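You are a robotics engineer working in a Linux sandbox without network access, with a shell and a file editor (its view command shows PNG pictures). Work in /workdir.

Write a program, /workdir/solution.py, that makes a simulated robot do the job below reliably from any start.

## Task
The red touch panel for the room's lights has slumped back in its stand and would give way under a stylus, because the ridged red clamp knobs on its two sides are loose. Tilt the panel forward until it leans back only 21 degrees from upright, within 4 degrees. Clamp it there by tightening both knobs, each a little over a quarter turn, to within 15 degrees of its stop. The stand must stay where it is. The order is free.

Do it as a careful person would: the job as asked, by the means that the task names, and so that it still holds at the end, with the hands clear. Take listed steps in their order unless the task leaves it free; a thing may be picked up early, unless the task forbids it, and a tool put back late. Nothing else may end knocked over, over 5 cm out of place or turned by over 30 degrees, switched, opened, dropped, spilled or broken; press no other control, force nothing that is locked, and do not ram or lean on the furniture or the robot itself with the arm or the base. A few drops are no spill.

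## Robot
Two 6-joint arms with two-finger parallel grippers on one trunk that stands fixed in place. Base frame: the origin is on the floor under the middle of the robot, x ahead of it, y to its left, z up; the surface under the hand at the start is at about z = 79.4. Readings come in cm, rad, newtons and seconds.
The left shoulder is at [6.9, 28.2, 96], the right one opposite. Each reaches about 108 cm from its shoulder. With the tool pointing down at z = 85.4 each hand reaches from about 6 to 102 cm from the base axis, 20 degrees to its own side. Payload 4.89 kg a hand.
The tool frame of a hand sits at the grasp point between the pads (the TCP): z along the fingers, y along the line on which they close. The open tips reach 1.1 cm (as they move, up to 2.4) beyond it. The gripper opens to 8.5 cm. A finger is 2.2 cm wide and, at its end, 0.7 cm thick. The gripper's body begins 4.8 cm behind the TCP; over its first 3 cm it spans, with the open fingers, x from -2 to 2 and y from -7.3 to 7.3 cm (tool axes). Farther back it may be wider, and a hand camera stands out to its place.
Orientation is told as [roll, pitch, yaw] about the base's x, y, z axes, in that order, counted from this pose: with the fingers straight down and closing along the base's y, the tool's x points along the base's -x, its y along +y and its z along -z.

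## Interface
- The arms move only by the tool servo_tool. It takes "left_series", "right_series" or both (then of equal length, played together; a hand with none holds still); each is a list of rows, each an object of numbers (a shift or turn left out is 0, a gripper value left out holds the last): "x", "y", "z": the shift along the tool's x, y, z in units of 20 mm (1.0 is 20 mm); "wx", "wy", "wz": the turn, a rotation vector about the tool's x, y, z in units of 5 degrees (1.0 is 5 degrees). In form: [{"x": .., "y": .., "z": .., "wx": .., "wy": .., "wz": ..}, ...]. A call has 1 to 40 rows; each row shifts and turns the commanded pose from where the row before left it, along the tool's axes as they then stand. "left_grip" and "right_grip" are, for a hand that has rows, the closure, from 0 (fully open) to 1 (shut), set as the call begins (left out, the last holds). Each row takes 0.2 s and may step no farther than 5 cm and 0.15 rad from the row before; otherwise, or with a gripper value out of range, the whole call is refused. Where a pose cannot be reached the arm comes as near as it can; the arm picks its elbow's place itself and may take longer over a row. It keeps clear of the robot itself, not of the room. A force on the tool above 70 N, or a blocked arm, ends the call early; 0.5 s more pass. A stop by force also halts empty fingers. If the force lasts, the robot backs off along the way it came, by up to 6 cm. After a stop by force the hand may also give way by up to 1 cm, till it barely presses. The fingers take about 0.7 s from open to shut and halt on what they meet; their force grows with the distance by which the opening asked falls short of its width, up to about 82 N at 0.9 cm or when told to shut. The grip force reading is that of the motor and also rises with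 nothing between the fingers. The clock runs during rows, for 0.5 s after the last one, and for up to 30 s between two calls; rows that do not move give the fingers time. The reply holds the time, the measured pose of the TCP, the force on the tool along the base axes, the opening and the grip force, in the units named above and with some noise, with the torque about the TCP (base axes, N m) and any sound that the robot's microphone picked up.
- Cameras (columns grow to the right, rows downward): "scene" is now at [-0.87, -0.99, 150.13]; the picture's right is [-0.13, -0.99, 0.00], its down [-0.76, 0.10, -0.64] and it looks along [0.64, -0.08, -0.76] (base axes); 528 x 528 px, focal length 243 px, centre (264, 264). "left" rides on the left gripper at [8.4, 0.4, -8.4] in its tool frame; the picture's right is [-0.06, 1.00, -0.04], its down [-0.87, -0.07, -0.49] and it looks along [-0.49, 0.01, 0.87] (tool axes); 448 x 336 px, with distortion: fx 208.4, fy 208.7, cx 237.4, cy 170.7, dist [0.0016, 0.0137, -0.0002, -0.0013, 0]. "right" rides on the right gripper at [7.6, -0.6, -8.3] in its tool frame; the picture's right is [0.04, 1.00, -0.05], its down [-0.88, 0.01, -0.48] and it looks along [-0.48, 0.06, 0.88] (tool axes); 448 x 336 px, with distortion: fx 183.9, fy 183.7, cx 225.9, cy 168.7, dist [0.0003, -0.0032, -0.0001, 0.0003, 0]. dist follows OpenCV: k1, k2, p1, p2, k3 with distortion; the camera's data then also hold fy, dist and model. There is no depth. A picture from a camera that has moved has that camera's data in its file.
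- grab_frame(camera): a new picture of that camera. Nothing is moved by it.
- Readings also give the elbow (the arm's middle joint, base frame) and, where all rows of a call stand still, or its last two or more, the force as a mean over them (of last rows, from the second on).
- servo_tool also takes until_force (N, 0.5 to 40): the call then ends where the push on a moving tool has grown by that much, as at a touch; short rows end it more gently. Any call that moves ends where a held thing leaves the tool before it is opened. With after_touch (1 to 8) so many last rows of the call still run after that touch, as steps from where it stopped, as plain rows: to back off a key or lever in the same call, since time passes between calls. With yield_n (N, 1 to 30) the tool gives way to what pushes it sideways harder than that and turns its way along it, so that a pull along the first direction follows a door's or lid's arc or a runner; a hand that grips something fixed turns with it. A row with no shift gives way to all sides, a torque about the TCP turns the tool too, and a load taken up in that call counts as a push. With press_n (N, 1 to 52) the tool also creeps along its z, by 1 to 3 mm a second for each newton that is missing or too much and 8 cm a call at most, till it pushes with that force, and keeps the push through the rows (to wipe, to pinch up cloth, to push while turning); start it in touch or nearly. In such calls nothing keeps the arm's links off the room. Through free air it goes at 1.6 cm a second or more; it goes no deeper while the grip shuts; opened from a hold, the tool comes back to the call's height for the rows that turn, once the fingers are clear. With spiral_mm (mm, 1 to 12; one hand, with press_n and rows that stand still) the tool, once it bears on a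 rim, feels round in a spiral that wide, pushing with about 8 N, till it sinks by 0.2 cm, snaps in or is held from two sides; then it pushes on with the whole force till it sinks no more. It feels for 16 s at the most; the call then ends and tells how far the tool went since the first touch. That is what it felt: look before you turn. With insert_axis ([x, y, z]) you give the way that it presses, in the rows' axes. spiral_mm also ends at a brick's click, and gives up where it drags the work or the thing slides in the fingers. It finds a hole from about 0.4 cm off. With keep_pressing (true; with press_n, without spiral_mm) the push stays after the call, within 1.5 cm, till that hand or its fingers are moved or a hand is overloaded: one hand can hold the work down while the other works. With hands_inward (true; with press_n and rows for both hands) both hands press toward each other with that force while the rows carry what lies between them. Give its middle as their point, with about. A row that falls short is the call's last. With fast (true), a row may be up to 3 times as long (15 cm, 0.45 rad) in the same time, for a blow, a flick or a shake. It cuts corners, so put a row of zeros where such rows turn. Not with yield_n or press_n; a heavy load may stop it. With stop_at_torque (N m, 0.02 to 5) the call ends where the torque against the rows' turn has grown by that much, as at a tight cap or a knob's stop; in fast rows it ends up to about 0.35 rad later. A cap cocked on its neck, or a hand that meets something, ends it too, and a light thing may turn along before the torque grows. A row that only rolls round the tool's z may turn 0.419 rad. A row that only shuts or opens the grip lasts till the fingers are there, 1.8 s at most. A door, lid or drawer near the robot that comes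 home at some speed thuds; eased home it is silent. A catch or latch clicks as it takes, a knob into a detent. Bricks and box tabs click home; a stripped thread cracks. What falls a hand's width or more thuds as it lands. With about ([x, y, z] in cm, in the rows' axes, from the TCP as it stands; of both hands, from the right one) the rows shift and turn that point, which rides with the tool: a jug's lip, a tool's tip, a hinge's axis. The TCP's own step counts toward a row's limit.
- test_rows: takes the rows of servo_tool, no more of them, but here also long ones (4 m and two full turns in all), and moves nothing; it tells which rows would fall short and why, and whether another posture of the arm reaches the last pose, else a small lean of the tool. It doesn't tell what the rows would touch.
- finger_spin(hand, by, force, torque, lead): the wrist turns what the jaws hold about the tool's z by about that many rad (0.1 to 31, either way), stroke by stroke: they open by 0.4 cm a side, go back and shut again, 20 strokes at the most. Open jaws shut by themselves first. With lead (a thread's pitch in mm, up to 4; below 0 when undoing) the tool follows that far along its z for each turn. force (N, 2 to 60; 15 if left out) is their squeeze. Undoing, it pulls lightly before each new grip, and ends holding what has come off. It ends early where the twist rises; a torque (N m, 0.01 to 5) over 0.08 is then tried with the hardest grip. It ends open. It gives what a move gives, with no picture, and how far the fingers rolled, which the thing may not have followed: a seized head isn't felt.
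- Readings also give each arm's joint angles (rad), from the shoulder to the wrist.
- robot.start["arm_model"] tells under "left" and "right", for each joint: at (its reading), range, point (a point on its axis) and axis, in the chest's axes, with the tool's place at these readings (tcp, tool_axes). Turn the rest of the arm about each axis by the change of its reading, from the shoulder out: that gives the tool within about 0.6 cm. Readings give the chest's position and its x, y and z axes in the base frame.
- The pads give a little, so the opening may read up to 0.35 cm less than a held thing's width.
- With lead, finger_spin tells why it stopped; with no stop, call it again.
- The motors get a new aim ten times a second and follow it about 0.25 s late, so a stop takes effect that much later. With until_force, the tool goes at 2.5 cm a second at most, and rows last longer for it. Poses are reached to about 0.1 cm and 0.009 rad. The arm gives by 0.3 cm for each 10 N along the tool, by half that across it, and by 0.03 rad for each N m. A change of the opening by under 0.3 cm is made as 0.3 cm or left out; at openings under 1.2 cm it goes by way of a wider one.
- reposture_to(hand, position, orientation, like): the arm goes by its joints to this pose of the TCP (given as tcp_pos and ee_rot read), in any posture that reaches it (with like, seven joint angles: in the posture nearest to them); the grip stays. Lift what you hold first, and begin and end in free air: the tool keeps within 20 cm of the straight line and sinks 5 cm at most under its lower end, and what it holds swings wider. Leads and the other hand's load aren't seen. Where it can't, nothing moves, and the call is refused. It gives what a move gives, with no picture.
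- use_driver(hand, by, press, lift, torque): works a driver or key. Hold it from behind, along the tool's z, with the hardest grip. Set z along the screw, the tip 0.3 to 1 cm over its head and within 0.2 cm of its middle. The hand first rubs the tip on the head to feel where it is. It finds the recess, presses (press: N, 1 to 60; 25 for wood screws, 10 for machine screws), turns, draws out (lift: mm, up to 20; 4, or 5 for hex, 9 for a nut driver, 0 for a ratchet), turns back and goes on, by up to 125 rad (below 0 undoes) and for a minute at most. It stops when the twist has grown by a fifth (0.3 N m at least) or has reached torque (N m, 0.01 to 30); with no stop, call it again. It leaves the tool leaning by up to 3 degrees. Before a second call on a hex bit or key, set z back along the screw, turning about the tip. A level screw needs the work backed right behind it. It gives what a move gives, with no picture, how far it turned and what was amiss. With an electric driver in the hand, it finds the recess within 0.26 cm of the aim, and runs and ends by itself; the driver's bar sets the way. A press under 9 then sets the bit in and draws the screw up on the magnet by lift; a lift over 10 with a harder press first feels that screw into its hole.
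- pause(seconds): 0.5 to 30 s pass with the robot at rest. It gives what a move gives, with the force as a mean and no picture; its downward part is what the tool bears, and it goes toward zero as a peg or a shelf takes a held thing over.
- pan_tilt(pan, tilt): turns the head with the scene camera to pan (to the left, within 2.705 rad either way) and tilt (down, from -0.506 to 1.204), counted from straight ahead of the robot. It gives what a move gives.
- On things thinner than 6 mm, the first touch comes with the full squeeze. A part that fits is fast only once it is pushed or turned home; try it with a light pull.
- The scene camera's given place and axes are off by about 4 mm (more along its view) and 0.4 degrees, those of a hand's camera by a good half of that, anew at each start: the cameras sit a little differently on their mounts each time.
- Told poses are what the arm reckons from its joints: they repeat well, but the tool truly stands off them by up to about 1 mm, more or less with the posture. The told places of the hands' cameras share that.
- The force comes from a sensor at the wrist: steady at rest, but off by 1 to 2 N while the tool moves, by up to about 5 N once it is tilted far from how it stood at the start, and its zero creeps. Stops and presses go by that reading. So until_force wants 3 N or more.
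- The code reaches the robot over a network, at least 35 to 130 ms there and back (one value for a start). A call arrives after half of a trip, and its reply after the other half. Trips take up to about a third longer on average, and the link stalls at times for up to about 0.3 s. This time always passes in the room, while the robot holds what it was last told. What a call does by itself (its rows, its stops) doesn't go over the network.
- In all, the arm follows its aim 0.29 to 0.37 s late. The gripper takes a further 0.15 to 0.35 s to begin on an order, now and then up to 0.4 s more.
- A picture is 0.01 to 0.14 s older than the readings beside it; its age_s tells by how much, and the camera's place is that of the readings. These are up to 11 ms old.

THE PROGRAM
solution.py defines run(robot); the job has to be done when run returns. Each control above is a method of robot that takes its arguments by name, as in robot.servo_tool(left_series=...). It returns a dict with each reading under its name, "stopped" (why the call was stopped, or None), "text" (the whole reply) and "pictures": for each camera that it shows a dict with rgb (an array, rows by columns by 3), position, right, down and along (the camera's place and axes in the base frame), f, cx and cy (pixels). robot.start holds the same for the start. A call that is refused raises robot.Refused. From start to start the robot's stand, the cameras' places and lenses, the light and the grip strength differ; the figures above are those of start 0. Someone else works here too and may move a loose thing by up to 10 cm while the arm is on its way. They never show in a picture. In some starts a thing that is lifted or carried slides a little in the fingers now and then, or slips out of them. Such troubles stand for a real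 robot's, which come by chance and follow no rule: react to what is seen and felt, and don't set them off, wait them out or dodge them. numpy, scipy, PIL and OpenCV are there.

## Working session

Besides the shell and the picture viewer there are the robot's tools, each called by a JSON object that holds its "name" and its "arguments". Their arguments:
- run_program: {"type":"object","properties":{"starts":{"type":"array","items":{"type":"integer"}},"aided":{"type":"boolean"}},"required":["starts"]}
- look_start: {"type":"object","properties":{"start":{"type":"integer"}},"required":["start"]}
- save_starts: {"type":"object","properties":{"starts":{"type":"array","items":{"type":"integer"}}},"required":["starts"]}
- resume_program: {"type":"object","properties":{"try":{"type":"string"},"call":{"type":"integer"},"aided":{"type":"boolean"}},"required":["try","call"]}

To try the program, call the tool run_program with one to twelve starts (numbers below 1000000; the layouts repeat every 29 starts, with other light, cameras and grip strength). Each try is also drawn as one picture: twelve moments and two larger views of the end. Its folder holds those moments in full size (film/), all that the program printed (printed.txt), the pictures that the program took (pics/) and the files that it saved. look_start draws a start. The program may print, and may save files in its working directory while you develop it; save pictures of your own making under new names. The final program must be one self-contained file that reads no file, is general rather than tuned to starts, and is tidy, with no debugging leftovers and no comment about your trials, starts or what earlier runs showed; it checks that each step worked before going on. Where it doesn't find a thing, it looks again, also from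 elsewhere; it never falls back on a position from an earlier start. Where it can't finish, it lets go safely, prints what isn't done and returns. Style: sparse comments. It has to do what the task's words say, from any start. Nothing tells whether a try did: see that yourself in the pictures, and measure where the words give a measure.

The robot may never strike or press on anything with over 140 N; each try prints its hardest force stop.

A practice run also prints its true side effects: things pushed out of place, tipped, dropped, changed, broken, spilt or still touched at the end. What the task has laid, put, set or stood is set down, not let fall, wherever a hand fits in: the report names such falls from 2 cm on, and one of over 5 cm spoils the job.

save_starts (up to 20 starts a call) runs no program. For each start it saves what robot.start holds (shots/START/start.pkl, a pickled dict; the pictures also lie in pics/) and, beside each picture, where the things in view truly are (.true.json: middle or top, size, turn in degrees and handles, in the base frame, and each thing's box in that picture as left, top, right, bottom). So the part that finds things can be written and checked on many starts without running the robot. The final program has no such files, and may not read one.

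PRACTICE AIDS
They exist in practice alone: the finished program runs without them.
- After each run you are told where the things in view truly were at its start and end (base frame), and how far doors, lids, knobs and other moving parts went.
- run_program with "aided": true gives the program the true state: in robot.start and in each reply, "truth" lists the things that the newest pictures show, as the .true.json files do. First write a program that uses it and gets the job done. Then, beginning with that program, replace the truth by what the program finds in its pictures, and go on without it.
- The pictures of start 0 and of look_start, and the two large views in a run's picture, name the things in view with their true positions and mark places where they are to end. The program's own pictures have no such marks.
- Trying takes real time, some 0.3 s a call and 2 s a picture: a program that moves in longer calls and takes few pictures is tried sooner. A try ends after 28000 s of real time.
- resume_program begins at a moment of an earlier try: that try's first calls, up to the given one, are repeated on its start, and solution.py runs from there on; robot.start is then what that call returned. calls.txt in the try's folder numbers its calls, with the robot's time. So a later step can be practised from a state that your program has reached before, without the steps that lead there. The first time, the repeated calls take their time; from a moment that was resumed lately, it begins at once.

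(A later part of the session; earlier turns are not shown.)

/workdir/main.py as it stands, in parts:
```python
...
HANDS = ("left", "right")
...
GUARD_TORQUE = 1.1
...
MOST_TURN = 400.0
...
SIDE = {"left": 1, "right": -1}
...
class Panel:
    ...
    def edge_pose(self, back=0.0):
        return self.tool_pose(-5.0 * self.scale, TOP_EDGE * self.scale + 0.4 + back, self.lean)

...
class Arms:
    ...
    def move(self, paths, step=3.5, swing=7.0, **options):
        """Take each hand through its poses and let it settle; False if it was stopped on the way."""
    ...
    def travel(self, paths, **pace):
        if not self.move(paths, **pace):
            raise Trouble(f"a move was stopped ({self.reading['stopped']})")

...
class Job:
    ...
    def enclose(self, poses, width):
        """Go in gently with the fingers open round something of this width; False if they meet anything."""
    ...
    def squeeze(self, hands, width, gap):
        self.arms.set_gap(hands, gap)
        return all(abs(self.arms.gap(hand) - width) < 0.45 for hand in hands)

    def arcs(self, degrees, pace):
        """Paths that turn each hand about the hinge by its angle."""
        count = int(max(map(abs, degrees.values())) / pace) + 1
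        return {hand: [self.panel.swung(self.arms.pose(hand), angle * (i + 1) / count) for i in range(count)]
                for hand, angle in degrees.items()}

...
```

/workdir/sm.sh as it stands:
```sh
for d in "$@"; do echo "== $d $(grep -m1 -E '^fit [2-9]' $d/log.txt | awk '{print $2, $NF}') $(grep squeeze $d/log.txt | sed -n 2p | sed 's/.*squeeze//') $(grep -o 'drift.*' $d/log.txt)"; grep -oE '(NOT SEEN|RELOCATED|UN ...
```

```bash
cd /workdir && sh sm.sh runs/019*; sed -n '/^class Job/,$p' main.py; sed -n 1,42p main.py
```

```text
== runs/019_start205 6 0.24  True 3.10 [(3.17, 84.2), (3.12, 83.4)] drift [0.11 0.01]
0.21 97:0.23/0.41 98:0.31/0.39 99:0.29/0.29 100:0.17/0.19 101:0.59/0.69 TURNED {'left': 102, 'right': 101} {'left', 'right'}
== runs/019_start211 6 0.29  True 3.43 [(3.52, 66.4), (3.48, 67.8)] drift [0.04 0.15]
2 101:0.28/0.52 102:0.44/0.53 103:0.54/0.62 104:0.52/0.46 105:0.66/0.49 TURNED {'left': 106, 'right': 104} {'left', 'right'}
== runs/019_start213 6 0.24  True 3.39 [(3.5, 24.0), (3.46, 23.9)] drift [ 0.18 -0.2 ]
2 102:0.61/0.33 103:0.53/0.25 104:0.48/0.31 105:0.61/0.30 106:0.64/0.35 TURNED {'left': 107, 'right': 107} {'left', 'right'}
== runs/019_start219 6 0.26  True 3.43 [(3.56, 81.3), (3.51, 79.0)] drift [-0.03 -0.16]
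07 96:0.15/-0.09 98:0.13/-0.18 99:0.12/-0.11 99:0.11/0.02 100:0.62/0.38 TURNED {'left': 101, 'right': 100} {'right', 'left'}
== runs/019_start233 6 0.31  True 3.13 [(3.21, 68.7), (3.16, 68.8)] drift [-0.13 -0.12]
 97:-0.21/-0.16 98:-0.09/-0.07 99:-0.02/0.24 100:0.36/0.53 100:0.72/0.26 TURNED {'left': 101, 'right': 99} {'left', 'right'}
== runs/019_start236 6 0.25  True 3.06 [(3.13, 39.7), (3.13, 39.7)] drift [0.16 0.23]
118:0.66/0.44 TURNED {'left': 126, 'right': 102} {'right', 'left'}
== runs/019_start238 6 0.25  True 3.03 [(3.08, 67.5), (3.08, 67.8)] drift [ 0.1  -0.11]
119:0.79/0.25 TURNED {'left': 128, 'right': 105} {'right', 'left'}
== runs/019_start297 6 0.25  True 3.12 [(3.16, 55.0), (3.16, 54.7)] drift [0.06 0.32]
384:0.12/0.47 TURNED {'left': 411, 'right': 414} set()
class Job:
    def __init__(self, robot):
        self.robot = robot
        self.arms = Arms(robot)
        self.panel = None
        self.engaged = ()
        self.tilted = False
        self.tight = set()
        self.turned = dict.fromkeys(HANDS, 0.0)
        self.drift = dict.fromkeys(HANDS, 0.0)

    def search_pictures(self):
        yield self.arms.camera("scene")
        yield self.arms.camera("left")
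        poses = {hand: self.arms.pose(hand) for hand in HANDS}
        self.arms.travel({hand: [(at + [-6, 0, 8], axes), (at + [-12, 10 * SIDE[hand], 10], axes)]
                          for hand, (at, axes) in poses.items()})
        for pan, tilt in ((0.0, 0.7), (0.5, 0.8), (-0.5, 0.8)):
            self.robot.pan_tilt(pan=pan, tilt=tilt)
            yield self.arms.camera("scene")
        for hand in HANDS:
            yield self.arms.camera(hand)

    def look_from(self, pose):
        if not self.arms.reaches("left", pose):
            return None
        self.arms.travel({"left": [pose]})
        return sight(self.arms.camera("left"))

    @staticmethod
    def facing(panel, ahead, above, aside):
        """A pose of the left hand from which its camera looks down at the screen from the front."""
        around = turn(UP, aside)
        axes = around @ turn(panel.axis, -20) @ turn(UP, panel.yaw - 90) @ FINGERS_DOWN
        return panel.hinge + around @ (ahead * panel.front + above * UP), axes

    def survey(self, rough):
        found = self.look_from(self.facing(rough, 15, 24, 10))
        if not found:
            return None
        rough, views = found[0], [found[1]]
        for pose in (self.facing(rough, 7, 14, 35), self.facing(rough, 5, 14, 0),
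                     rough.tool_pose(2, 14, -15), rough.tool_pose(-3, 14, -30), rough.tool_pose(1, 13, -48)):
            found = self.look_from(pose)
            if found:
                views.append(found[1])
        panel, misfit = rough.fitted(views, SURVEY)
        return panel if len(views) >= 4 and misfit < 0.7 else None

    def locate(self):
        for _ in range(3):
            found = next(filter(None, map(sight, self.search_pictures())), None)
            if not found:
                raise Trouble("the panel is nowhere to be seen")
            self.panel = self.survey(found[0])
            if self.panel:
                return
        raise Trouble("the close views of the panel do not agree")

    def recheck(self):
        """The panel as one new close picture shows it, or None."""
        for lean in (-48, -40):
            found = self.look_from(self.panel.tool_pose(1, 13, lean))
            if found:
                panel, misfit = self.panel.fitted([found[1]], RECHECK)
                if misfit < 1.0:
                    return panel
        return None

    def still_there(self):
        seen = self.recheck()
        if not seen or seen.shift_from(self.panel) > 1.0:
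            return False
        self.panel = seen
        return True

    def relocate(self):
        poses = {hand: self.arms.pose(hand) for hand in HANDS}
        self.arms.travel({hand: [(at + [-4, 0, 10], axes), (at + [-14, 8 * SIDE[hand], 14], axes)]
                          for hand, (at, axes) in poses.items()})
        self.locate()

    def let_go(self):
        hands, self.engaged = self.engaged, ()
        if hands:
            self.arms.set_gap(hands, 6.0)
            self.arms.back_off(hands, 10 if "left" in hands else 6)

    def enclose(self, poses, width):
        """Go in gently with the fingers open round something of this width; False if they meet anything."""
        self.engaged = tuple(poses)
        self.arms.set_gap(poses, width + 2.8)
        for hand, pose in poses.items():
            if not self.arms.move({hand: [pose]}, step=1.0, until_force=8):
                return False
        self.arms.travel({hand: [pose] for hand, pose in poses.items()})
        return all(np.linalg.norm(self.arms.pose(hand)[0] - pose[0]) < 0.4 for hand, pose in poses.items())

    def squeeze(self, hands, width, gap):
        self.arms.set_gap(hands, gap)
        return all(abs(self.arms.gap(hand) - width) < 0.45 for hand in hands)

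    def arcs(self, degrees, pace):
        """Paths that turn each hand about the hinge by its angle."""
        count = int(max(map(abs, degrees.values())) / pace) + 1
        return {hand: [self.panel.swung(self.arms.pose(hand), angle * (i + 1) / count) for i in range(count)]
                for hand, angle in degrees.items()}

    def tilt(self):
        for _ in range(5):
            self.arms.travel({"right": [self.panel.edge_pose(back=7.5)]})
            if not self.still_there():
                self.relocate()
                continue
            if abs(self.panel.lean - TARGET_LEAN) < LEAN_AIM:
                self.tilted = True
                return
            width = THICKNESS * self.panel.scale
            if not (self.enclose({"right": self.panel.edge_pose()}, width) and self.squeeze(["right"], width, width - 0.6)):
                self.let_go()
                self.relocate()
                continue
            for _ in range(3):
                self.arms.travel(self.arcs({"right": TARGET_LEAN - self.panel.lean}, pace=2.5))
                if not self.still_there() or abs(self.panel.lean - TARGET_LEAN) < LEAN_AIM / 2:
                    break
            self.let_go()
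        raise Trouble("the panel could not be brought to its lean")

    def stroke_start(self, hand):
        for lean in STROKE_STARTS[hand]:
            at, axes = self.panel.knob_pose(hand, lean)
            if self.arms.reaches(hand, (at + [1.0, 0, 0], axes)):
                return lean
        raise Trouble(f"the {hand} knob is out of reach")

    def enclose_knobs(self):
        for _ in range(3):
            starts = {hand: self.stroke_start(hand) for hand in HANDS}
            self.arms.travel({"right": [self.panel.knob_pose("right", starts["right"], back=12)]})
            if self.still_there():
                self.arms.travel({hand: [self.panel.knob_pose(hand, starts[hand], back=9)] for hand in HANDS})
                poses = {hand: self.panel.knob_pose(hand, starts[hand]) for hand in HANDS}
                if self.enclose(poses, KNOB_DIAMETER * self.panel.scale):
                    return poses
                self.let_go()
            self.relocate()
        raise Trouble("the fingers do not get round the knobs")

    def room(self, hand):
        return SIDE[hand] * (self.panel.lean_of(self.arms.pose(hand)) - STROKE_END[hand])

    def resistances(self):
        return {hand: SIDE[hand] * moment @ self.panel.axis + self.drift[hand] * self.room(hand)
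                for hand, moment in self.arms.mean_moments().items()}

    def measure_drift(self):
        """The torque readings drift as the wrists lean: one stroke with open fingers tells by how much."""
        angle = min(map(self.room, HANDS))
        before = self.resistances()
        self.arms.travel(self.arcs({hand: -SIDE[hand] * angle for hand in HANDS}, pace=2.5))
        for hand, after in self.resistances().items():
            self.drift[hand] += (after - before[hand]) / angle

    def stroke(self, hands, slack):
        """Twist the knobs against each other, so that their torques on the stand cancel; gives the hands at a stop."""
        turning = set(hands)
        for _ in range(40):
            rooms = {hand: self.room(hand) for hand in turning}
            if min(rooms.values(), default=0) < 1.5:
                break
            turned = max(self.turned[hand] for hand in turning)
            until, pace, most = next(p for p in PACES if turned < p[0] - 1.5)
            angle = min(*rooms.values(), most, until - turned)
            paths = self.arcs({hand: -SIDE[hand] * angle for hand in turning}, pace)
            moved = self.arms.move(paths, stop_at_torque=GUARD_TORQUE)
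            resistance = self.resistances()
            for hand, room in rooms.items():
                self.turned[hand] += room - self.room(hand)
                if resistance[hand] - slack[hand] > STOP_TORQUE or not moved and hand in self.arms.reading["stopped"]:
                    turning.remove(hand)
            if not moved:
                break
        return set(hands) - turning

    def clamp(self):
        poses = self.enclose_knobs()
        self.measure_drift()
        stopped_before = set()
        misses = 0
        for _ in range(30):
            loose = [hand for hand in HANDS if hand not in self.tight]
            if not loose or max(self.turned.values()) > MOST_TURN:
                break
            width = KNOB_DIAMETER * self.panel.scale
            self.arms.set_gap(loose, width + 1.8)
            self.arms.travel({hand: [poses[hand]] for hand in loose}, swing=4.0)
            slack = self.resistances()
            if self.squeeze(HANDS, width, gap=0):
                stopped = self.stroke(loose, slack)
                # A stop that comes early counts only once a fresh grip has met it again.
                self.tight |= {hand for hand in stopped if self.turned[hand] > QUARTER_TURN or hand in stopped_before}
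                stopped_before = stopped
                continue
            misses += 1
            if misses > 2:
                raise Trouble("the knobs could not be gripped")
            self.let_go()
            poses = self.enclose_knobs()
        self.arms.travel(self.arcs({hand: SIDE[hand] * 0.7 for hand in HANDS}, pace=0.5))
        self.let_go()

    def do(self):
        self.locate()
        self.tilt()
        self.clamp()
        seen = self.recheck()
        self.arms.back_off(HANDS, 8)
        if not seen:
            raise Trouble("the panel could not be seen for the last check")
        self.tilted = abs(seen.lean - TARGET_LEAN) < LEAN_TOLERANCE
        if not self.tilted:
            raise Trouble(f"the clamped panel leans {seen.lean:.1f} degrees")
        print(f"The panel leans {seen.lean:.1f} degrees.")
        for hand in HANDS:
            if hand in self.tight:
                print(f"The {hand} knob is at its stop.")
            else:
                print(f"The {hand} knob is as tight as the pads can turn it; not confirmed: its stop was not felt.")


def run(robot):
    job = Job(robot)
    try:
        job.do()
    except (Trouble, robot.Refused) as trouble:
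        undone = [] if job.tilted else ["tilting the panel"]
        undone += [f"tightening the {hand} knob" for hand in HANDS if hand not in job.tight]
        print(f"Stopped: {trouble}. Not done: {', '.join(undone) or 'the last check'}.")
        try:
            job.let_go()
        except (Trouble, robot.Refused) as second:
            print(f"The hands could not be drawn clear: {second}.")
"""Tilt the touch panel to its lean and tighten both clamp knobs. Units: cm, degrees, N, N m."""
import cv2
import numpy as np
from scipy.ndimage import map_coordinates
from scipy.optimize import least_squares
from scipy.spatial.transform import Rotation

HANDS = ("left", "right")
UP = np.array([0.0, 0.0, 1.0])
FINGERS_DOWN = np.diag([-1.0, 1.0, -1.0])
FULL_GAP = 8.5

TARGET_LEAN = 21.0
LEAN_AIM = 1.5
LEAN_TOLERANCE = 4.0
QUARTER_TURN = 90.0
STOP_TORQUE = 0.45
GUARD_TORQUE = 1.1
# (turn of the hand up to which it applies, degrees a row, degrees a call): run the knob up, feel for its stop,
# and, if the pads slip before that is felt, work it on with brisk strokes.
PACES = ((90, 2.5, 35), (111, 0.6, 1.0), (150, 2.5, 10), (np.inf, 6.5, 35))
MOST_TURN = 400.0

# The panel's shape at scale 1, from the middle of its hinge: along the hinge, up the face, out of the face.
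SCREEN = np.array([[-5.86, -3.59, 0.82], [5.68, -3.59, 0.82], [5.68, 3.35, 0.82], [-5.86, 3.35, 0.82]])
HALF_WIDTH = 9.05
TOP_EDGE = 6.4
THICKNESS = 2.35
KNOB_DIAMETER = 3.45

# Each hand takes the knob at its end of the hinge; clockwise from outside is a turn of -SIDE about the hinge.
SIDE = {"left": 1, "right": -1}
# Leans of the tool over a stroke; beyond the left one's end the wrist hangs too near the desk.
STROKE_STARTS = {"left": (-20, -26, -32, -38), "right": (-10, 0, 10)}
STROKE_END = {"left": -50, "right": 25}

# How far a fit may move: hinge (3), yaw, lean, scale, camera shift (3), camera turn (3), screen glow (px).
FIRST_SIGHT = np.array([99, 99, 99, 99, 25, 0.01] + [1e-3] * 7)
SURVEY = np.array([99, 99, 99, 99, 99, 1, 0.2, 0.2, 0.3, 0.25, 0.25, 0.25, 0.3])
RECHECK = np.array([99, 99, 0.05, 99, 99] + [1e-4] * 8)
PIXEL_NOISE = 0.25
```

```bash
cd /workdir && python3 - <<'EOF'
s = open('main.py').read()
s = s.replace('''            if not (self.enclose({"right": self.panel.edge_pose()}, width) and self.squeeze(["right"], width, width - 0.6)):
''', '''            poses = {"right": self.panel.edge_pose()}
            if not (self.enclose(poses, width) and self.squeeze(poses, width, gap=width - 0.6)):
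''')
s = s.replace('''            moved = self.arms.move(paths, stop_at_torque=GUARD_TORQUE)
''', '''            self.arms.move(paths, stop_at_torque=GUARD_TORQUE)
            halt = self.arms.reading["stopped"] or ""
''')
s = s.replace('''STOP_TORQUE or not moved and hand in self.arms.reading["stopped"]:''', '''STOP_TORQUE or f"{hand} hand" in halt:''')
s = s.replace('''            if not moved:
                break
''', '''            if halt:
                break
''')
s = s.replace('''MOST_TURN = 400.0
''', '''MOST_HAND_TURN = 400.0
''').replace("> MOST_TURN", "> MOST_HAND_TURN")
s = s.replace('''        self.arms.travel(self.arcs({hand: SIDE[hand] * 0.7 for hand in HANDS}, pace=0.5))
''', '''        # Unwind the arms before the fingers open.
        self.arms.travel(self.arcs({hand: SIDE[hand] * 0.7 for hand in HANDS}, pace=0.5))
''')
open('main.py', 'w').write(s)
EOF
cp main.py solution.py; python3 -c "import solution"; awk 'length>120{print FILENAME": "FNR}' solution.py; grep -nE 'open\(|pickle|truth|#' solution.py; wc -l solution.py
```

```text
19:# (turn of the hand up to which it applies, degrees a row, degrees a call): run the knob up, feel for its stop,
20:# and, if the pads slip before that is felt, work it on with brisk strokes.
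24:# The panel's shape at scale 1, from the middle of its hinge: along the hinge, up the face, out of the face.
31:# Each hand takes the knob at its end of the hinge; clockwise from outside is a turn of -SIDE about the hinge.
33:# Leans of the tool over a stroke; beyond the left one's end the wrist hangs too near the desk.
37:# How far a fit may move: hinge (3), yaw, lean, scale, camera shift (3), camera turn (3), screen glow (px).
111:        # Far enough out for the gripper's body to pass the panel's side.
473:                # A stop that comes early counts only once a fresh grip has met it again.
482:        # Unwind the arms before the fingers open.
516 solution.py
```

{"name": "run_program", "arguments": {"starts": [18,19,20,22,25,28,1049,7777,31415,90210,424242,865003]}}

```text
start 18: the program ran to its end; ended at 215 s after 150 calls; force stops 0; side effects: none; picture: runs/020_start18/film.png
truly, at the start (base frame, cm): touch panel middle [70.8, 0.8, 78.9], turned to 45.0 degrees (shut 21.0, open 50.0); left clamp knob middle [79.3, 5.4, 78.9], turned to 100.0 degrees (shut 0.0, open 120.0); right clamp knob middle [62.4, -4.1, 78.9], turned to 100.0 degrees (shut 0.0, open 120.0); stylus middle [62.8, 25.3, 72.1], turned -141.0 degrees; lid middle [84.1, 32.2, 92.2], turned -93.0 degrees; computer mouse middle [72.6, 35.3, 73.6], turned -87.0 degrees; sponge middle [58.3, -30.5, 73.5]; water bottle middle [84.1, 32.2, 82.2], turned -93.0 degrees; tin lid middle [86.9, 15.2, 80.1], turned -31.0 degrees; panel stand middle [70.8, 0.7, 76.0], turned -151.0 degrees; tea tin middle [86.9, 15.2, 76.1], turned -31.0 degrees
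truly, at the end (base frame, cm): touch panel middle [70.7, 0.8, 78.8], turned to 21.3 degrees (shut 21.0, open 50.0); left clamp knob middle [79.2, 5.5, 78.9], turned to 0.2 degrees (shut 0.0, open 120.0); right clamp knob middle [62.2, -4.0, 78.9], turned to 0.0 degrees (shut 0.0, open 120.0); stylus middle [62.8, 25.3, 72.1], turned -141.0 degrees; panel stand middle [70.7, 0.8, 76.0], turned -151.0 degrees; tin lid middle [86.9, 15.2, 80.1], turned -31.0 degrees; lid middle [84.1, 32.2, 92.2], turned -93.0 degrees; tea tin middle [86.9, 15.2, 76.1], turned -31.0 degrees; water bottle middle [84.1, 32.2, 82.2], turned -93.0 degrees; computer mouse middle [72.6, 35.3, 73.6], turned -87.0 degrees; sponge middle [58.3, -30.5, 73.5]; sticker middle [94.0, -3.4, 80.2], turned -93.0 degrees
truly, parts that move: touch panel turns from 21 (shut) to 50 (open) degrees: 45 at the start, 21.3 to 45.1 on the way, 21.3 at the end; left clamp knob turns from 0 (shut) to 120 (open) degrees: 100 at the start, -0 to 100.3 on the way, 0.2 at the end; right clamp knob turns from 0 (shut) to 120 (open) degrees: 100 at the start, 0 to 100 on the way, 0 at the end; battery power button slides from 0 (shut) to 1 (open) mm: -0 at the start, -0 to -0 on the way, -0 at the end; mute button slides from 0 (shut) to 1 (open) mm: -0 at the start, -0 to -0 on the way, -0 at the end
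The panel leans 20.6 degrees.
The left knob is at its stop.
The right knob is at its stop.

start 19: the program ran to its end; ended at 215 s after 150 calls; force stops 0; side effects: none; picture: runs/020_start19/film.png
truly, at the start (base frame, cm): touch panel middle [73.7, -4.3, 85.9], turned to 45.0 degrees (shut 21.0, open 50.0); left clamp knob middle [83.1, 0.4, 85.9], turned to 100.0 degrees (shut 0.0, open 120.0); right clamp knob middle [64.4, -9.3, 85.9], turned to 100.0 degrees (shut 0.0, open 120.0); lid middle [89.2, 29.2, 100.4], turned -95.0 degrees; stylus middle [65.7, 22.4, 78.6], turned -107.0 degrees; computer mouse middle [76.9, 33.0, 80.2], turned -89.0 degrees; water bottle middle [89.2, 29.2, 89.5], turned -95.0 degrees; sponge middle [61.5, -42.5, 80.0]; tin lid middle [91.6, 10.7, 87.0], turned -33.0 degrees; panel stand middle [73.7, -4.4, 82.7], turned -152.0 degrees; tea tin middle [91.6, 10.7, 82.8], turned -33.0 degrees
truly, at the end (base frame, cm): touch panel middle [73.6, -4.5, 85.9], turned to 20.3 degrees (shut 21.0, open 50.0); left clamp knob middle [83.0, 0.3, 85.9], turned to 0.0 degrees (shut 0.0, open 120.0); right clamp knob middle [64.4, -9.6, 85.9], turned to 0.2 degrees (shut 0.0, open 120.0); stylus middle [65.7, 22.4, 78.6], turned -107.0 degrees; panel stand middle [73.7, -4.6, 82.7], turned -152.0 degrees; tin lid middle [91.6, 10.7, 87.0], turned -33.0 degrees; tea tin middle [91.6, 10.7, 82.8], turned -33.0 degrees; water bottle middle [89.2, 29.2, 89.5], turned -95.0 degrees; computer mouse middle [76.9, 33.0, 80.2], turned -89.0 degrees; test button middle [98.5, -11.6, 94.2], slid to -0.0 (shut 0.0, open 0.2); battery power button middle [98.7, -9.7, 94.2], slid to -0.0 (shut 0.0, open 0.2);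 sponge middle [61.5, -42.5, 80.0]
truly, parts that move: touch panel turns from 21 (shut) to 50 (open) degrees: 45 at the start, 20.3 to 47.1 on the way, 20.3 at the end; left clamp knob turns from 0 (shut) to 120 (open) degrees: 100 at the start, -0 to 100 on the way, 0 at the end; right clamp knob turns from 0 (shut) to 120 (open) degrees: 100 at the start, -0 to 100 on the way, 0.2 at the end; mute button slides from 0 (shut) to 2 (open) mm: -0 at the start, -0 to -0 on the way, -0 at the end; battery power button slides from 0 (shut) to 2 (open) mm: -0 at the start, -0 to -0 on the way, -0 at the end; test button slides from 0 (shut) to 2 (open) mm: -0 at the start, -0 to -0 on the way, -0 at the end
The panel leans 20.2 degrees.
The left knob is at its stop.
The right knob is at its stop.

start 20: the program ran to its end; ended at 223 s after 146 calls; force stops 0; side effects: none; picture: runs/020_start20/film.png
truly, at the start (base frame, cm): touch panel middle [74.5, -5.0, 76.7], turned to 45.0 degrees (shut 21.0, open 50.0); left clamp knob middle [82.9, -0.7, 76.7], turned to 100.0 degrees (shut 0.0, open 120.0); right clamp knob middle [66.2, -9.5, 76.7], turned to 100.0 degrees (shut 0.0, open 120.0); lid middle [88.2, 24.9, 89.5], turned -95.0 degrees; computer mouse middle [77.3, 28.2, 71.7], turned -89.0 degrees; sponge middle [56.2, -33.2, 71.4]; stylus middle [68.1, 18.6, 70.2], turned -35.0 degrees; water bottle middle [88.2, 24.9, 79.9], turned -95.0 degrees; tin lid middle [90.4, 8.4, 77.3], turned -32.0 degrees; tea tin middle [90.4, 8.4, 73.7], turned -32.0 degrees; panel stand middle [74.5, -5.1, 73.8], turned -152.0 degrees; keyboard middle [88.8, 53.0, 71.2], turned -93.0 degrees; usb lead plug middle [57.9, -63.4, 70.6], turned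 -95.0 degrees
truly, at the end (base frame, cm): touch panel middle [74.4, -5.2, 76.6], turned to 21.9 degrees (shut 21.0, open 50.0); left clamp knob middle [82.8, -0.9, 76.7], turned to 0.2 degrees (shut 0.0, open 120.0); right clamp knob middle [66.2, -9.7, 76.7], turned to 0.2 degrees (shut 0.0, open 120.0); stylus middle [68.1, 18.6, 70.2], turned -35.0 degrees; panel stand middle [74.5, -5.3, 73.8], turned -152.0 degrees; lid middle [88.2, 24.9, 89.5], turned -95.0 degrees; tin lid middle [90.4, 8.4, 77.3], turned -32.0 degrees; tea tin middle [90.4, 8.4, 73.7], turned -32.0 degrees; water bottle middle [88.2, 24.9, 79.9], turned -95.0 degrees; computer mouse middle [77.3, 28.2, 71.7], turned -89.0 degrees; test button middle [96.6, -11.4, 84.0], slid to -0.0 (shut 0.0, open 0.1); sponge middle [56.2, -33.2, 71.4]; sticker middle [96.7, -9.7, 77.9], turned -95.0 degrees
truly, parts that move: touch panel turns from 21 (shut) to 50 (open) degrees: 45 at the start, 21.8 to 45.8 on the way, 21.9 at the end; left clamp knob turns from 0 (shut) to 120 (open) degrees: 100 at the start, 0 to 100.9 on the way, 0.2 at the end; right clamp knob turns from 0 (shut) to 120 (open) degrees: 100 at the start, -0 to 100 on the way, 0.2 at the end; battery power button slides from 0 (shut) to 1 (open) mm: -0 at the start, -0 to -0 on the way, -0 at the end; mute button slides from 0 (shut) to 1 (open) mm: -0 at the start, -0 to -0 on the way, -0 at the end; test button slides from 0 (shut) to 1 (open) mm: -0 at the start, -0 to -0 on the way, -0 at the end
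The panel leans 21.7 degrees.
The left knob is at its stop.
The right knob is at its stop.

start 22: the program ran to its end; ended at 431 s after 294 calls; force stops 0; side effects: none; picture: runs/020_start22/film.png
truly, at the start (base frame, cm): touch panel middle [73.0, 5.4, 76.8], turned to 45.0 degrees (shut 21.0, open 50.0); left clamp knob middle [80.8, 10.7, 76.8], turned to 100.0 degrees (shut 0.0, open 120.0); right clamp knob middle [65.4, -0.2, 76.8], turned to 100.0 degrees (shut 0.0, open 120.0); stylus middle [63.1, 26.7, 70.3], turned -59.0 degrees; lid middle [82.7, 36.9, 89.7], turned -87.0 degrees; computer mouse middle [71.4, 38.7, 71.7], turned -81.0 degrees; sponge middle [67.3, -29.4, 71.5]; water bottle middle [82.7, 36.9, 80.0], turned -87.0 degrees; tin lid middle [87.1, 20.9, 76.9], turned -25.0 degrees; panel stand middle [73.1, 5.3, 74.0], turned -145.0 degrees; tea tin middle [87.1, 20.9, 73.6], turned -25.0 degrees; mouse mat middle [68.4, -54.7, 70.2], turned -87.0 degrees; usb lead plug middle [64.3, -54.9, 70.7], turned -87.0 degrees; wire letter rack middle [95.2, -45.3, 74.7], turned -144.0 degrees; sticker middle [95.7, 3.7, 78.1], turned -87.0 degrees
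truly, at the end (base frame, cm): touch panel middle [73.0, 5.2, 76.7], turned to 21.7 degrees (shut 21.0, open 50.0); left clamp knob middle [80.7, 10.5, 76.8], turned to 0.1 degrees (shut 0.0, open 120.0); right clamp knob middle [65.4, -0.4, 76.8], turned to 0.5 degrees (shut 0.0, open 120.0); stylus middle [63.1, 26.7, 70.3], turned -59.0 degrees; panel stand middle [73.0, 5.1, 74.0], turned -145.0 degrees; lid middle [82.7, 36.9, 89.7], turned -87.0 degrees; tin lid middle [87.1, 20.9, 76.9], turned -25.0 degrees; computer mouse middle [71.4, 38.7, 71.7], turned -81.0 degrees; water bottle middle [82.7, 36.9, 80.0], turned -87.0 degrees; tea tin middle [87.1, 20.9, 73.6], turned -25.0 degrees; sponge middle [67.3, -29.4, 71.5]; sticker middle [95.7, 3.7, 78.1], turned -87.0 degrees; backup battery middle [110.2, 3.9, 82.0], turned -87.0 degrees
truly, parts that move: touch panel turns from 21 (shut) to 50 (open) degrees: 45 at the start, 21.7 to 45.5 on the way, 21.7 at the end; left clamp knob turns from 0 (shut) to 120 (open) degrees: 100 at the start, -0 to 100 on the way, 0.1 at the end; right clamp knob turns from 0 (shut) to 120 (open) degrees: 100 at the start, -0 to 100 on the way, 0.5 at the end; battery power button slides from 0 (shut) to 1 (open) mm: -0 at the start, -0 to -0 on the way, -0 at the end; mute button slides from 0 (shut) to 1 (open) mm: -0 at the start, -0 to -0 on the way, -0 at the end; far dimmer dial turns from -120 (shut) to 120 (open) degrees: -0 at the start, -0 to -0 on the way, -0 at the end; far light switch turns from -12 (shut) to 12 (open) degrees: 12 at the start, 12 to 12 on the way, 12 at the end
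The panel leans 21.6 degrees.
The left knob is as tight as the pads can turn it; not confirmed: its stop was not felt.
The right knob is as tight as the pads can turn it; not confirmed: its stop was not felt.

start 25: the program ran to its end; ended at 293 s after 200 calls; force stops 0; side effects: none; picture: runs/020_start25/film.png
truly, at the start (base frame, cm): touch panel middle [70.6, 1.3, 84.5], turned to 45.0 degrees (shut 21.0, open 50.0); left clamp knob middle [79.7, 6.3, 84.6], turned to 100.0 degrees (shut 0.0, open 120.0); right clamp knob middle [61.7, -4.0, 84.6], turned to 100.0 degrees (shut 0.0, open 120.0); stylus middle [62.2, 25.6, 77.4], turned -111.0 degrees; computer mouse middle [72.3, 38.1, 79.1], turned -87.0 degrees; water bottle middle [84.5, 34.9, 88.1], turned -93.0 degrees; tin lid middle [87.7, 16.8, 85.8], turned -30.0 degrees; sponge middle [55.5, -37.2, 78.7]; tea tin middle [87.7, 16.8, 81.6], turned -30.0 degrees; panel stand middle [70.7, 1.2, 81.4], turned -150.0 degrees
truly, at the end (base frame, cm): touch panel middle [70.6, 1.0, 84.5], turned to 21.1 degrees (shut 21.0, open 50.0); left clamp knob middle [79.7, 6.0, 84.6], turned to 0.0 degrees (shut 0.0, open 120.0); right clamp knob middle [61.7, -4.2, 84.6], turned to 0.1 degrees (shut 0.0, open 120.0); stylus middle [62.2, 25.6, 77.4], turned -111.0 degrees; panel stand middle [70.7, 1.0, 81.4], turned -150.0 degrees; tin lid middle [87.7, 16.8, 85.8], turned -30.0 degrees; lid middle [84.5, 34.9, 98.7], turned -93.0 degrees; tea tin middle [87.7, 16.8, 81.6], turned -30.0 degrees; water bottle middle [84.5, 34.9, 88.1], turned -93.0 degrees; computer mouse middle [72.3, 38.1, 79.1], turned -87.0 degrees; test button middle [95.3, -4.8, 92.7], slid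 to -0.0 (shut 0.0, open 0.2); battery power button middle [95.4, -2.9, 92.7], slid to -0.0 (shut 0.0, open 0.2); sponge middle [55.5, -37.2, 78.7]
truly, parts that move: touch panel turns from 21 (shut) to 50 (open) degrees: 45 at the start, 21.1 to 45 on the way, 21.1 at the end; left clamp knob turns from 0 (shut) to 120 (open) degrees: 100 at the start, 0 to 100 on the way, 0 at the end; right clamp knob turns from 0 (shut) to 120 (open) degrees: 100 at the start, -0 to 100 on the way, 0.1 at the end; battery power button slides from 0 (shut) to 2 (open) mm: -0 at the start, -0 to -0 on the way, -0 at the end; test button slides from 0 (shut) to 2 (open) mm: -0 at the start, -0 to -0 on the way, -0 at the end; mute button slides from 0 (shut) to 2 (open) mm: -0 at the start, -0 to -0 on the way, -0 at the end
The panel leans 20.3 degrees.
The left knob is at its stop.
The right knob is at its stop.

start 28: the program ran to its end; ended at 231 s after 166 calls; force stops 0; side effects: none; picture: runs/020_start28/film.png
truly, at the start (base frame, cm): touch panel middle [75.3, -5.9, 76.4], turned to 45.0 degrees (shut 21.0, open 50.0); left clamp knob middle [83.6, -1.6, 76.4], turned to 100.0 degrees (shut 0.0, open 120.0); right clamp knob middle [67.2, -10.4, 76.4], turned to 100.0 degrees (shut 0.0, open 120.0); sponge middle [61.9, -34.6, 71.2]; stylus middle [70.3, 17.1, 69.9], turned -32.0 degrees; computer mouse middle [78.0, 27.1, 71.3], turned -89.0 degrees; panel stand middle [75.4, -6.0, 73.5], turned -152.0 degrees; water bottle middle [88.9, 23.8, 79.5], turned -95.0 degrees; tin lid middle [91.1, 7.5, 77.2], turned -32.0 degrees; sticker middle [97.4, -10.4, 77.6], turned -95.0 degrees; mouse mat middle [63.0, -64.2, 69.8], turned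 -95.0 degrees; usb lead plug middle [59.1, -63.9, 70.3], turned -95.0 degrees; tea tin middle [91.1, 7.5, 73.5], turned -32.0 degrees; insulating tape middle [102.1, -48.1, 74.0], turned -64.0 degrees
truly, at the end (base frame, cm): touch panel middle [75.3, -6.1, 76.3], turned to 21.2 degrees (shut 21.0, open 50.0); left clamp knob middle [83.6, -1.8, 76.4], turned to 0.4 degrees (shut 0.0, open 120.0); right clamp knob middle [67.2, -10.6, 76.4], turned to 0.0 degrees (shut 0.0, open 120.0); stylus middle [70.3, 17.1, 69.9], turned -32.0 degrees; panel stand middle [75.4, -6.2, 73.5], turned -152.0 degrees; lid middle [88.9, 23.8, 89.1], turned -95.0 degrees; tin lid middle [91.1, 7.5, 77.2], turned -32.0 degrees; tea tin middle [91.1, 7.5, 73.5], turned -32.0 degrees; water bottle middle [88.9, 23.8, 79.5], turned -95.0 degrees; computer mouse middle [78.0, 27.1, 71.3], turned -89.0 degrees; sponge middle [61.9, -34.6, 71.2]; sticker middle [97.4, -10.4, 77.6], turned -95.0 degrees
truly, parts that move: touch panel turns from 21 (shut) to 50 (open) degrees: 45 at the start, 20.7 to 46.2 on the way, 21.2 at the end; left clamp knob turns from 0 (shut) to 120 (open) degrees: 100 at the start, -0 to 100 on the way, 0.4 at the end; right clamp knob turns from 0 (shut) to 120 (open) degrees: 100 at the start, 0 to 100 on the way, 0 at the end; battery power button slides from 0 (shut) to 1 (open) mm: -0 at the start, -0 to -0 on the way, -0 at the end; mute button slides from 0 (shut) to 1 (open) mm: -0 at the start, -0 to -0 on the way, -0 at the end
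The panel leans 20.8 degrees.
The left knob is at its stop.
The right knob is at its stop.

start 1049: the program ran to its end; ended at 285 s after 196 calls; force stops 0; side effects: none; picture: runs/020_start1049/film.png
truly, at the start (base frame, cm): touch panel middle [70.7, 2.7, 79.1], turned to 45.0 degrees (shut 21.0, open 50.0); left clamp knob middle [78.7, 8.1, 79.1], turned to 100.0 degrees (shut 0.0, open 120.0); right clamp knob middle [62.8, -2.9, 79.1], turned to 100.0 degrees (shut 0.0, open 120.0); lid middle [81.0, 35.0, 92.4], turned -88.0 degrees; stylus middle [62.8, 25.4, 72.4], turned -53.0 degrees; sponge middle [65.6, -35.6, 73.7]; computer mouse middle [69.4, 37.1, 74.0], turned -82.0 degrees; water bottle middle [81.0, 35.0, 82.4], turned -88.0 degrees; tin lid middle [85.4, 18.5, 79.5], turned -25.0 degrees; panel stand middle [70.8, 2.7, 76.2], turned -145.0 degrees; tea tin middle [85.4, 18.5, 75.9], turned -25.0 degrees; usb lead plug middle [60.9, -59.1, 72.9], turned -88.0 degrees
truly, at the end (base frame, cm): touch panel middle [70.9, 2.4, 79.0], turned to 21.2 degrees (shut 21.0, open 50.0); left clamp knob middle [78.8, 7.9, 79.1], turned to 0.0 degrees (shut 0.0, open 120.0); right clamp knob middle [63.1, -3.3, 79.1], turned to 0.1 degrees (shut 0.0, open 120.0); stylus middle [62.8, 25.4, 72.4], turned -53.0 degrees; panel stand middle [70.9, 2.4, 76.2], turned -145.0 degrees; tin lid middle [85.4, 18.5, 79.5], turned -25.0 degrees; lid middle [81.0, 35.0, 92.4], turned -88.0 degrees; tea tin middle [85.4, 18.5, 75.9], turned -25.0 degrees; water bottle middle [81.0, 35.0, 82.4], turned -88.0 degrees; computer mouse middle [69.4, 37.1, 74.0], turned -82.0 degrees; test button middle [94.1, -1.0, 86.7], slid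 to -0.0 (shut 0.0, open 0.1); sticker middle [94.0, 0.7, 80.4], turned -88.0 degrees; sponge middle [65.6, -35.6, 73.7]
truly, parts that move: touch panel turns from 21 (shut) to 50 (open) degrees: 45 at the start, 21.2 to 45.3 on the way, 21.2 at the end; left clamp knob turns from 0 (shut) to 120 (open) degrees: 100 at the start, -0 to 100 on the way, 0 at the end; right clamp knob turns from 0 (shut) to 120 (open) degrees: 100 at the start, 0 to 100.2 on the way, 0.1 at the end; battery power button slides from 0 (shut) to 1 (open) mm: -0 at the start, -0 to -0 on the way, -0 at the end; mute button slides from 0 (shut) to 1 (open) mm: -0 at the start, -0 to -0 on the way, -0 at the end; test button slides from 0 (shut) to 1 (open) mm: -0 at the start, -0 to -0 on the way, -0 at the end
The panel leans 20.7 degrees.
The left knob is at its stop.
The right knob is at its stop.

start 7777: the program ran to its end; ended at 447 s after 298 calls; force stops 0; side effects: none; picture: runs/020_start7777/film.png
truly, at the start (base frame, cm): touch panel middle [70.7, 2.7, 79.1], turned to 45.0 degrees (shut 21.0, open 50.0); left clamp knob middle [78.7, 8.1, 79.1], turned to 100.0 degrees (shut 0.0, open 120.0); right clamp knob middle [62.8, -2.9, 79.1], turned to 100.0 degrees (shut 0.0, open 120.0); sponge middle [65.6, -35.6, 73.7]; panel stand middle [70.8, 2.7, 76.2], turned -145.0 degrees; lid middle [81.0, 35.0, 92.4], turned -88.0 degrees; stylus middle [62.8, 25.4, 72.4], turned -53.0 degrees; computer mouse middle [69.4, 37.1, 74.0], turned -82.0 degrees; water bottle middle [81.0, 35.0, 82.4], turned -88.0 degrees; tin lid middle [85.4, 18.5, 79.5], turned -26.0 degrees
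truly, at the end (base frame, cm): touch panel middle [70.7, 2.6, 79.0], turned to 21.1 degrees (shut 21.0, open 50.0); left clamp knob middle [78.7, 8.0, 79.1], turned to 0.0 degrees (shut 0.0, open 120.0); right clamp knob middle [62.8, -3.0, 79.1], turned to 0.7 degrees (shut 0.0, open 120.0); stylus middle [62.8, 25.4, 72.4], turned -53.0 degrees; panel stand middle [70.7, 2.5, 76.2], turned -146.0 degrees; lid middle [81.0, 35.0, 92.4], turned -88.0 degrees; tin lid middle [85.4, 18.5, 79.5], turned -26.0 degrees; tea tin middle [85.4, 18.5, 75.9], turned -26.0 degrees; water bottle middle [81.0, 35.0, 82.4], turned -88.0 degrees; computer mouse middle [69.4, 37.1, 74.0], turned -82.0 degrees; battery power button middle [94.1, 0.7, 86.7], slid to -0.0 (shut 0.0, open 0.1); sponge middle [65.6, -35.6, 73.7]
truly, parts that move: touch panel turns from 21 (shut) to 50 (open) degrees: 45 at the start, 21.1 to 45.1 on the way, 21.1 at the end; left clamp knob turns from 0 (shut) to 120 (open) degrees: 100 at the start, -0 to 100.7 on the way, 0 at the end; right clamp knob turns from 0 (shut) to 120 (open) degrees: 100 at the start, 0 to 100 on the way, 0.7 at the end; battery power button slides from 0 (shut) to 1 (open) mm: -0 at the start, -0 to -0 on the way, -0 at the end; test button slides from 0 (shut) to 1 (open) mm: -0 at the start, -0 to -0 on the way, -0 at the end; far dimmer dial turns from -120 (shut) to 120 (open) degrees: 0 at the start, 0 to 0 on the way, 0 at the end
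The panel leans 20.6 degrees.
The left knob is as tight as the pads can turn it; not confirmed: its stop was not felt.
The right knob is at its stop.

start 31415: the program ran to its end; ended at 217 s after 154 calls; force stops 0; side effects: none; picture: runs/020_start31415/film.png
truly, at the start (base frame, cm): touch panel middle [75.9, 3.1, 87.8], turned to 45.0 degrees (shut 21.0, open 50.0); left clamp knob middle [85.0, 8.9, 87.8], turned to 100.0 degrees (shut 0.0, open 120.0); right clamp knob middle [67.0, -2.8, 87.8], turned to 100.0 degrees (shut 0.0, open 120.0); stylus middle [65.4, 29.5, 80.4], turned -57.0 degrees; sponge middle [62.5, -39.2, 81.8]; computer mouse middle [75.6, 41.2, 82.1], turned -84.0 degrees
truly, at the end (base frame, cm): touch panel middle [75.9, 2.9, 87.7], turned to 20.9 degrees (shut 21.0, open 50.0); left clamp knob middle [84.9, 8.7, 87.8], turned to 0.0 degrees (shut 0.0, open 120.0); right clamp knob middle [67.0, -3.0, 87.8], turned to 0.0 degrees (shut 0.0, open 120.0); stylus middle [65.4, 29.5, 80.4], turned -57.0 degrees; panel stand middle [75.9, 2.9, 84.5], turned -147.0 degrees; tin lid middle [92.6, 20.1, 89.0], turned -27.0 degrees; tea tin middle [92.6, 20.1, 84.7], turned -27.0 degrees; water bottle middle [88.4, 38.6, 91.4], turned -90.0 degrees; computer mouse middle [75.6, 41.2, 82.1], turned -84.0 degrees; test button middle [101.7, -1.8, 96.2], slid to -0.0 (shut 0.0, open 0.2); battery power button middle [101.7, 0.2, 96.2], slid to -0.0 (shut 0.0, open 0.2); sponge middle [62.5, -39.2, 81.8]
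truly, parts that move: touch panel turns from 21 (shut) to 50 (open) degrees: 45 at the start, 20.9 to 45.6 on the way, 20.9 at the end; left clamp knob turns from 0 (shut) to 120 (open) degrees: 100 at the start, 0 to 101.3 on the way, 0 at the end; right clamp knob turns from 0 (shut) to 120 (open) degrees: 100 at the start, -0 to 100 on the way, 0 at the end; mute button slides from 0 (shut) to 2 (open) mm: -0 at the start, -0 to -0 on the way, -0 at the end; battery power button slides from 0 (shut) to 2 (open) mm: -0 at the start, -0 to -0 on the way, -0 at the end; test button slides from 0 (shut) to 2 (open) mm: -0 at the start, -0 to -0 on the way, -0 at the end
The panel leans 20.5 degrees.
The left knob is at its stop.
The right knob is at its stop.

start 90210: the program ran to its end; ended at 228 s after 150 calls; force stops 0; side effects: none; picture: runs/020_start90210/film.png
truly, at the start (base frame, cm): touch panel middle [74.5, -5.0, 76.7], turned to 45.0 degrees (shut 21.0, open 50.0); left clamp knob middle [82.9, -0.7, 76.7], turned to 100.0 degrees (shut 0.0, open 120.0); right clamp knob middle [66.2, -9.5, 76.7], turned to 100.0 degrees (shut 0.0, open 120.0); lid middle [88.2, 25.0, 89.5], turned -95.0 degrees; stylus middle [68.1, 18.6, 70.2], turned -35.0 degrees; computer mouse middle [77.3, 28.3, 71.7], turned -89.0 degrees; sponge middle [56.2, -33.2, 71.4]; water bottle middle [88.2, 25.0, 79.9], turned -95.0 degrees; tin lid middle [90.4, 8.5, 77.3], turned -32.0 degrees; mouse mat middle [61.9, -63.8, 70.1], turned -95.0 degrees; wire letter rack middle [86.9, -58.0, 74.6], turned 178.0 degrees; usb lead plug middle [58.0, -63.4, 70.6], turned -95.0 degrees; usb lead middle [69.7, -68.4, 71.1]; tea tin middle [90.4,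 8.5, 73.7], turned -32.0 degrees; panel stand middle [74.5, -5.0, 73.8], turned -152.0 degrees; insulating tape middle [99.4, -45.5, 74.6], turned -21.0 degrees
truly, at the end (base frame, cm): touch panel middle [74.4, -5.2, 76.6], turned to 21.5 degrees (shut 21.0, open 50.0); left clamp knob middle [82.8, -0.9, 76.7], turned to 0.0 degrees (shut 0.0, open 120.0); right clamp knob middle [66.2, -9.7, 76.7], turned to 0.0 degrees (shut 0.0, open 120.0); stylus middle [68.1, 18.6, 70.2], turned -35.0 degrees; panel stand middle [74.5, -5.2, 73.8], turned -152.0 degrees; lid middle [88.2, 25.0, 89.5], turned -95.0 degrees; tin lid middle [90.4, 8.5, 77.3], turned -32.0 degrees; tea tin middle [90.4, 8.5, 73.7], turned -32.0 degrees; water bottle middle [88.2, 25.0, 79.9], turned -95.0 degrees; computer mouse middle [77.3, 28.3, 71.7], turned -89.0 degrees; test button middle [96.6, -11.3, 84.0], slid to -0.0 (shut 0.0, open 0.1); sponge middle [56.2, -33.2, 71.4]; sticker middle [96.7, -9.6, 77.9], turned -95.0 degrees
truly, parts that move: touch panel turns from 21 (shut) to 50 (open) degrees: 45 at the start, 21.5 to 45.4 on the way, 21.5 at the end; left clamp knob turns from 0 (shut) to 120 (open) degrees: 100 at the start, 0 to 100 on the way, 0 at the end; right clamp knob turns from 0 (shut) to 120 (open) degrees: 100 at the start, -0 to 100 on the way, 0 at the end; battery power button slides from 0 (shut) to 1 (open) mm: -0 at the start, -0 to -0 on the way, -0 at the end; mute button slides from 0 (shut) to 1 (open) mm: -0 at the start, -0 to -0 on the way, -0 at the end; far dimmer dial turns from -120 (shut) to 120 (open) degrees: 0 at the start, 0 to 0 on the way, 0 at the end; test button slides from 0 (shut) to 1 (open) mm: -0 at the start, -0 to -0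 on the way, -0 at the end
The panel leans 21.3 degrees.
The left knob is at its stop.
The right knob is at its stop.

start 424242: the program ran to its end; ended at 456 s after 294 calls; force stops 0; side effects: none; picture: runs/020_start424242/film.png
truly, at the start (base frame, cm): touch panel middle [79.0, 12.1, 80.1], turned to 45.0 degrees (shut 21.0, open 50.0); left clamp knob middle [86.8, 18.0, 80.1], turned to 100.0 degrees (shut 0.0, open 120.0); right clamp knob middle [71.3, 6.0, 80.1], turned to 100.0 degrees (shut 0.0, open 120.0); sponge middle [76.0, -24.9, 74.6]; stylus middle [68.6, 33.3, 73.3], turned -80.0 degrees; lid middle [87.7, 45.3, 93.5], turned -85.0 degrees; usb lead plug middle [72.5, -51.0, 73.7], turned -85.0 degrees; computer mouse middle [75.8, 46.7, 74.8], turned -79.0 degrees; panel stand middle [79.0, 12.0, 77.1], turned -142.0 degrees; mouse mat middle [76.7, -50.6, 73.2], turned -85.0 degrees; water bottle middle [87.7, 45.3, 83.4], turned -85.0 degrees
truly, at the end (base frame, cm): touch panel middle [79.0, 12.0, 80.0], turned to 20.9 degrees (shut 21.0, open 50.0); left clamp knob middle [86.8, 17.9, 80.1], turned to 0.0 degrees (shut 0.0, open 120.0); right clamp knob middle [71.4, 5.8, 80.1], turned to 0.4 degrees (shut 0.0, open 120.0); stylus middle [68.6, 33.3, 73.3], turned -80.0 degrees; panel stand middle [79.0, 11.9, 77.1], turned -142.0 degrees; tin lid middle [93.0, 28.8, 80.5], turned -22.0 degrees; tea tin middle [93.0, 28.8, 76.9], turned -22.0 degrees; water bottle middle [87.7, 45.3, 83.4], turned -85.0 degrees; computer mouse middle [75.8, 46.7, 74.8], turned -79.0 degrees; test button middle [102.9, 9.5, 87.8], slid to -0.0 (shut 0.0, open 0.1); battery power button middle [102.7, 11.3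, 87.8], slid to -0.0 (shut 0.0, open 0.1); mute button middle [102.6, 13.0, 87.8], slid to -0.0 (shut 0.0, open 0.1); sticker middle [102.7, 11.3, 81.4], turned -85.0 degrees; sponge middle [76.0, -24.9, 74.6]
truly, parts that move: touch panel turns from 21 (shut) to 50 (open) degrees: 45 at the start, 20.9 to 45 on the way, 20.9 at the end; left clamp knob turns from 0 (shut) to 120 (open) degrees: 100 at the start, -0 to 100 on the way, 0 at the end; right clamp knob turns from 0 (shut) to 120 (open) degrees: 100 at the start, -0 to 100 on the way, 0.4 at the end; battery power button slides from 0 (shut) to 1 (open) mm: -0 at the start, -0 to -0 on the way, -0 at the end; test button slides from 0 (shut) to 1 (open) mm: -0 at the start, -0 to -0 on the way, -0 at the end; far dimmer dial turns from -120 (shut) to 120 (open) degrees: 0 at the start, 0 to 0 on the way, 0 at the end; far light switch turns from -12 (shut) to 12 (open) degrees: 12 at the start, 12 to 12 on the way, 12 at the end; mute button slides from 0 (shut) to 1 (open) mm: -0 at the start, -0 to -0 on the way, -0 at the end
The panel leans 20.3 degrees.
The left knob is as tight as the pads can turn it; not confirmed: its stop was not felt.
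The right knob is as tight as the pads can turn it; not confirmed: its stop was not felt.

start 865003: the program ran to its end; ended at 223 s after 150 calls; force stops 0; side effects: none; picture: runs/020_start865003/film.png
truly, at the start (base frame, cm): touch panel middle [74.5, -5.0, 76.7], turned to 45.0 degrees (shut 21.0, open 50.0); left clamp knob middle [82.9, -0.7, 76.7], turned to 100.0 degrees (shut 0.0, open 120.0); right clamp knob middle [66.2, -9.5, 76.7], turned to 100.0 degrees (shut 0.0, open 120.0); lid middle [88.2, 24.9, 89.5], turned -95.0 degrees; computer mouse middle [77.3, 28.2, 71.7], turned -89.0 degrees; sponge middle [56.2, -33.2, 71.4]; water bottle middle [88.2, 24.9, 79.9], turned -95.0 degrees; stylus middle [68.1, 18.6, 70.2], turned -35.0 degrees; tin lid middle [90.4, 8.4, 77.3], turned -32.0 degrees; panel stand middle [74.5, -5.1, 73.8], turned -152.0 degrees; tea tin middle [90.4, 8.4, 73.7], turned -32.0 degrees; test button middle [96.6, -11.4, 84.0], slid to -0.0 (shut 0.0, open 0.1); battery power button middle [96.7, -9.7, 84.0], slid to -0.0 (shut 0.0, open 0.1); keyboard middle [88.8, 53.0, 71.2], turned -93.0 degrees; sticker middle [96.7, -9.7, 77.9], turned -95.0 degrees
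truly, at the end (base frame, cm): touch panel middle [74.6, -5.3, 76.6], turned to 20.9 degrees (shut 21.0, open 50.0); left clamp knob middle [83.0, -1.0, 76.7], turned to 0.1 degrees (shut 0.0, open 120.0); right clamp knob middle [66.4, -9.8, 76.7], turned to 0.0 degrees (shut 0.0, open 120.0); stylus middle [68.1, 18.6, 70.2], turned -35.0 degrees; panel stand middle [74.6, -5.4, 73.8], turned -152.0 degrees; lid middle [88.2, 24.9, 89.5], turned -95.0 degrees; tin lid middle [90.4, 8.4, 77.3], turned -32.0 degrees; tea tin middle [90.4, 8.4, 73.7], turned -32.0 degrees; water bottle middle [88.2, 24.9, 79.9], turned -95.0 degrees; computer mouse middle [77.3, 28.2, 71.7], turned -89.0 degrees; battery power button middle [96.7, -9.7, 84.0], slid to -0.0 (shut 0.0, open 0.1); sponge middle [56.2, -33.2, 71.4]; sticker middle [96.7, -9.7, 77.9], turned -95.0 degrees
truly, parts that move: touch panel turns from 21 (shut) to 50 (open) degrees: 45 at the start, 20.9 to 46.2 on the way, 20.9 at the end; left clamp knob turns from 0 (shut) to 120 (open) degrees: 100 at the start, -0 to 101.1 on the way, 0.1 at the end; right clamp knob turns from 0 (shut) to 120 (open) degrees: 100 at the start, -0 to 100 on the way, 0 at the end; test button slides from 0 (shut) to 1 (open) mm: -0 at the start, -0 to -0 on the way, -0 at the end; battery power button slides from 0 (shut) to 1 (open) mm: -0 at the start, -0 to -0 on the way, -0 at the end; mute button slides from 0 (shut) to 1 (open) mm: -0 at the start, -0 to -0 on the way, -0 at the end
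The panel leans 21.1 degrees.
The left knob is at its stop.
The right knob is at its stop.
```

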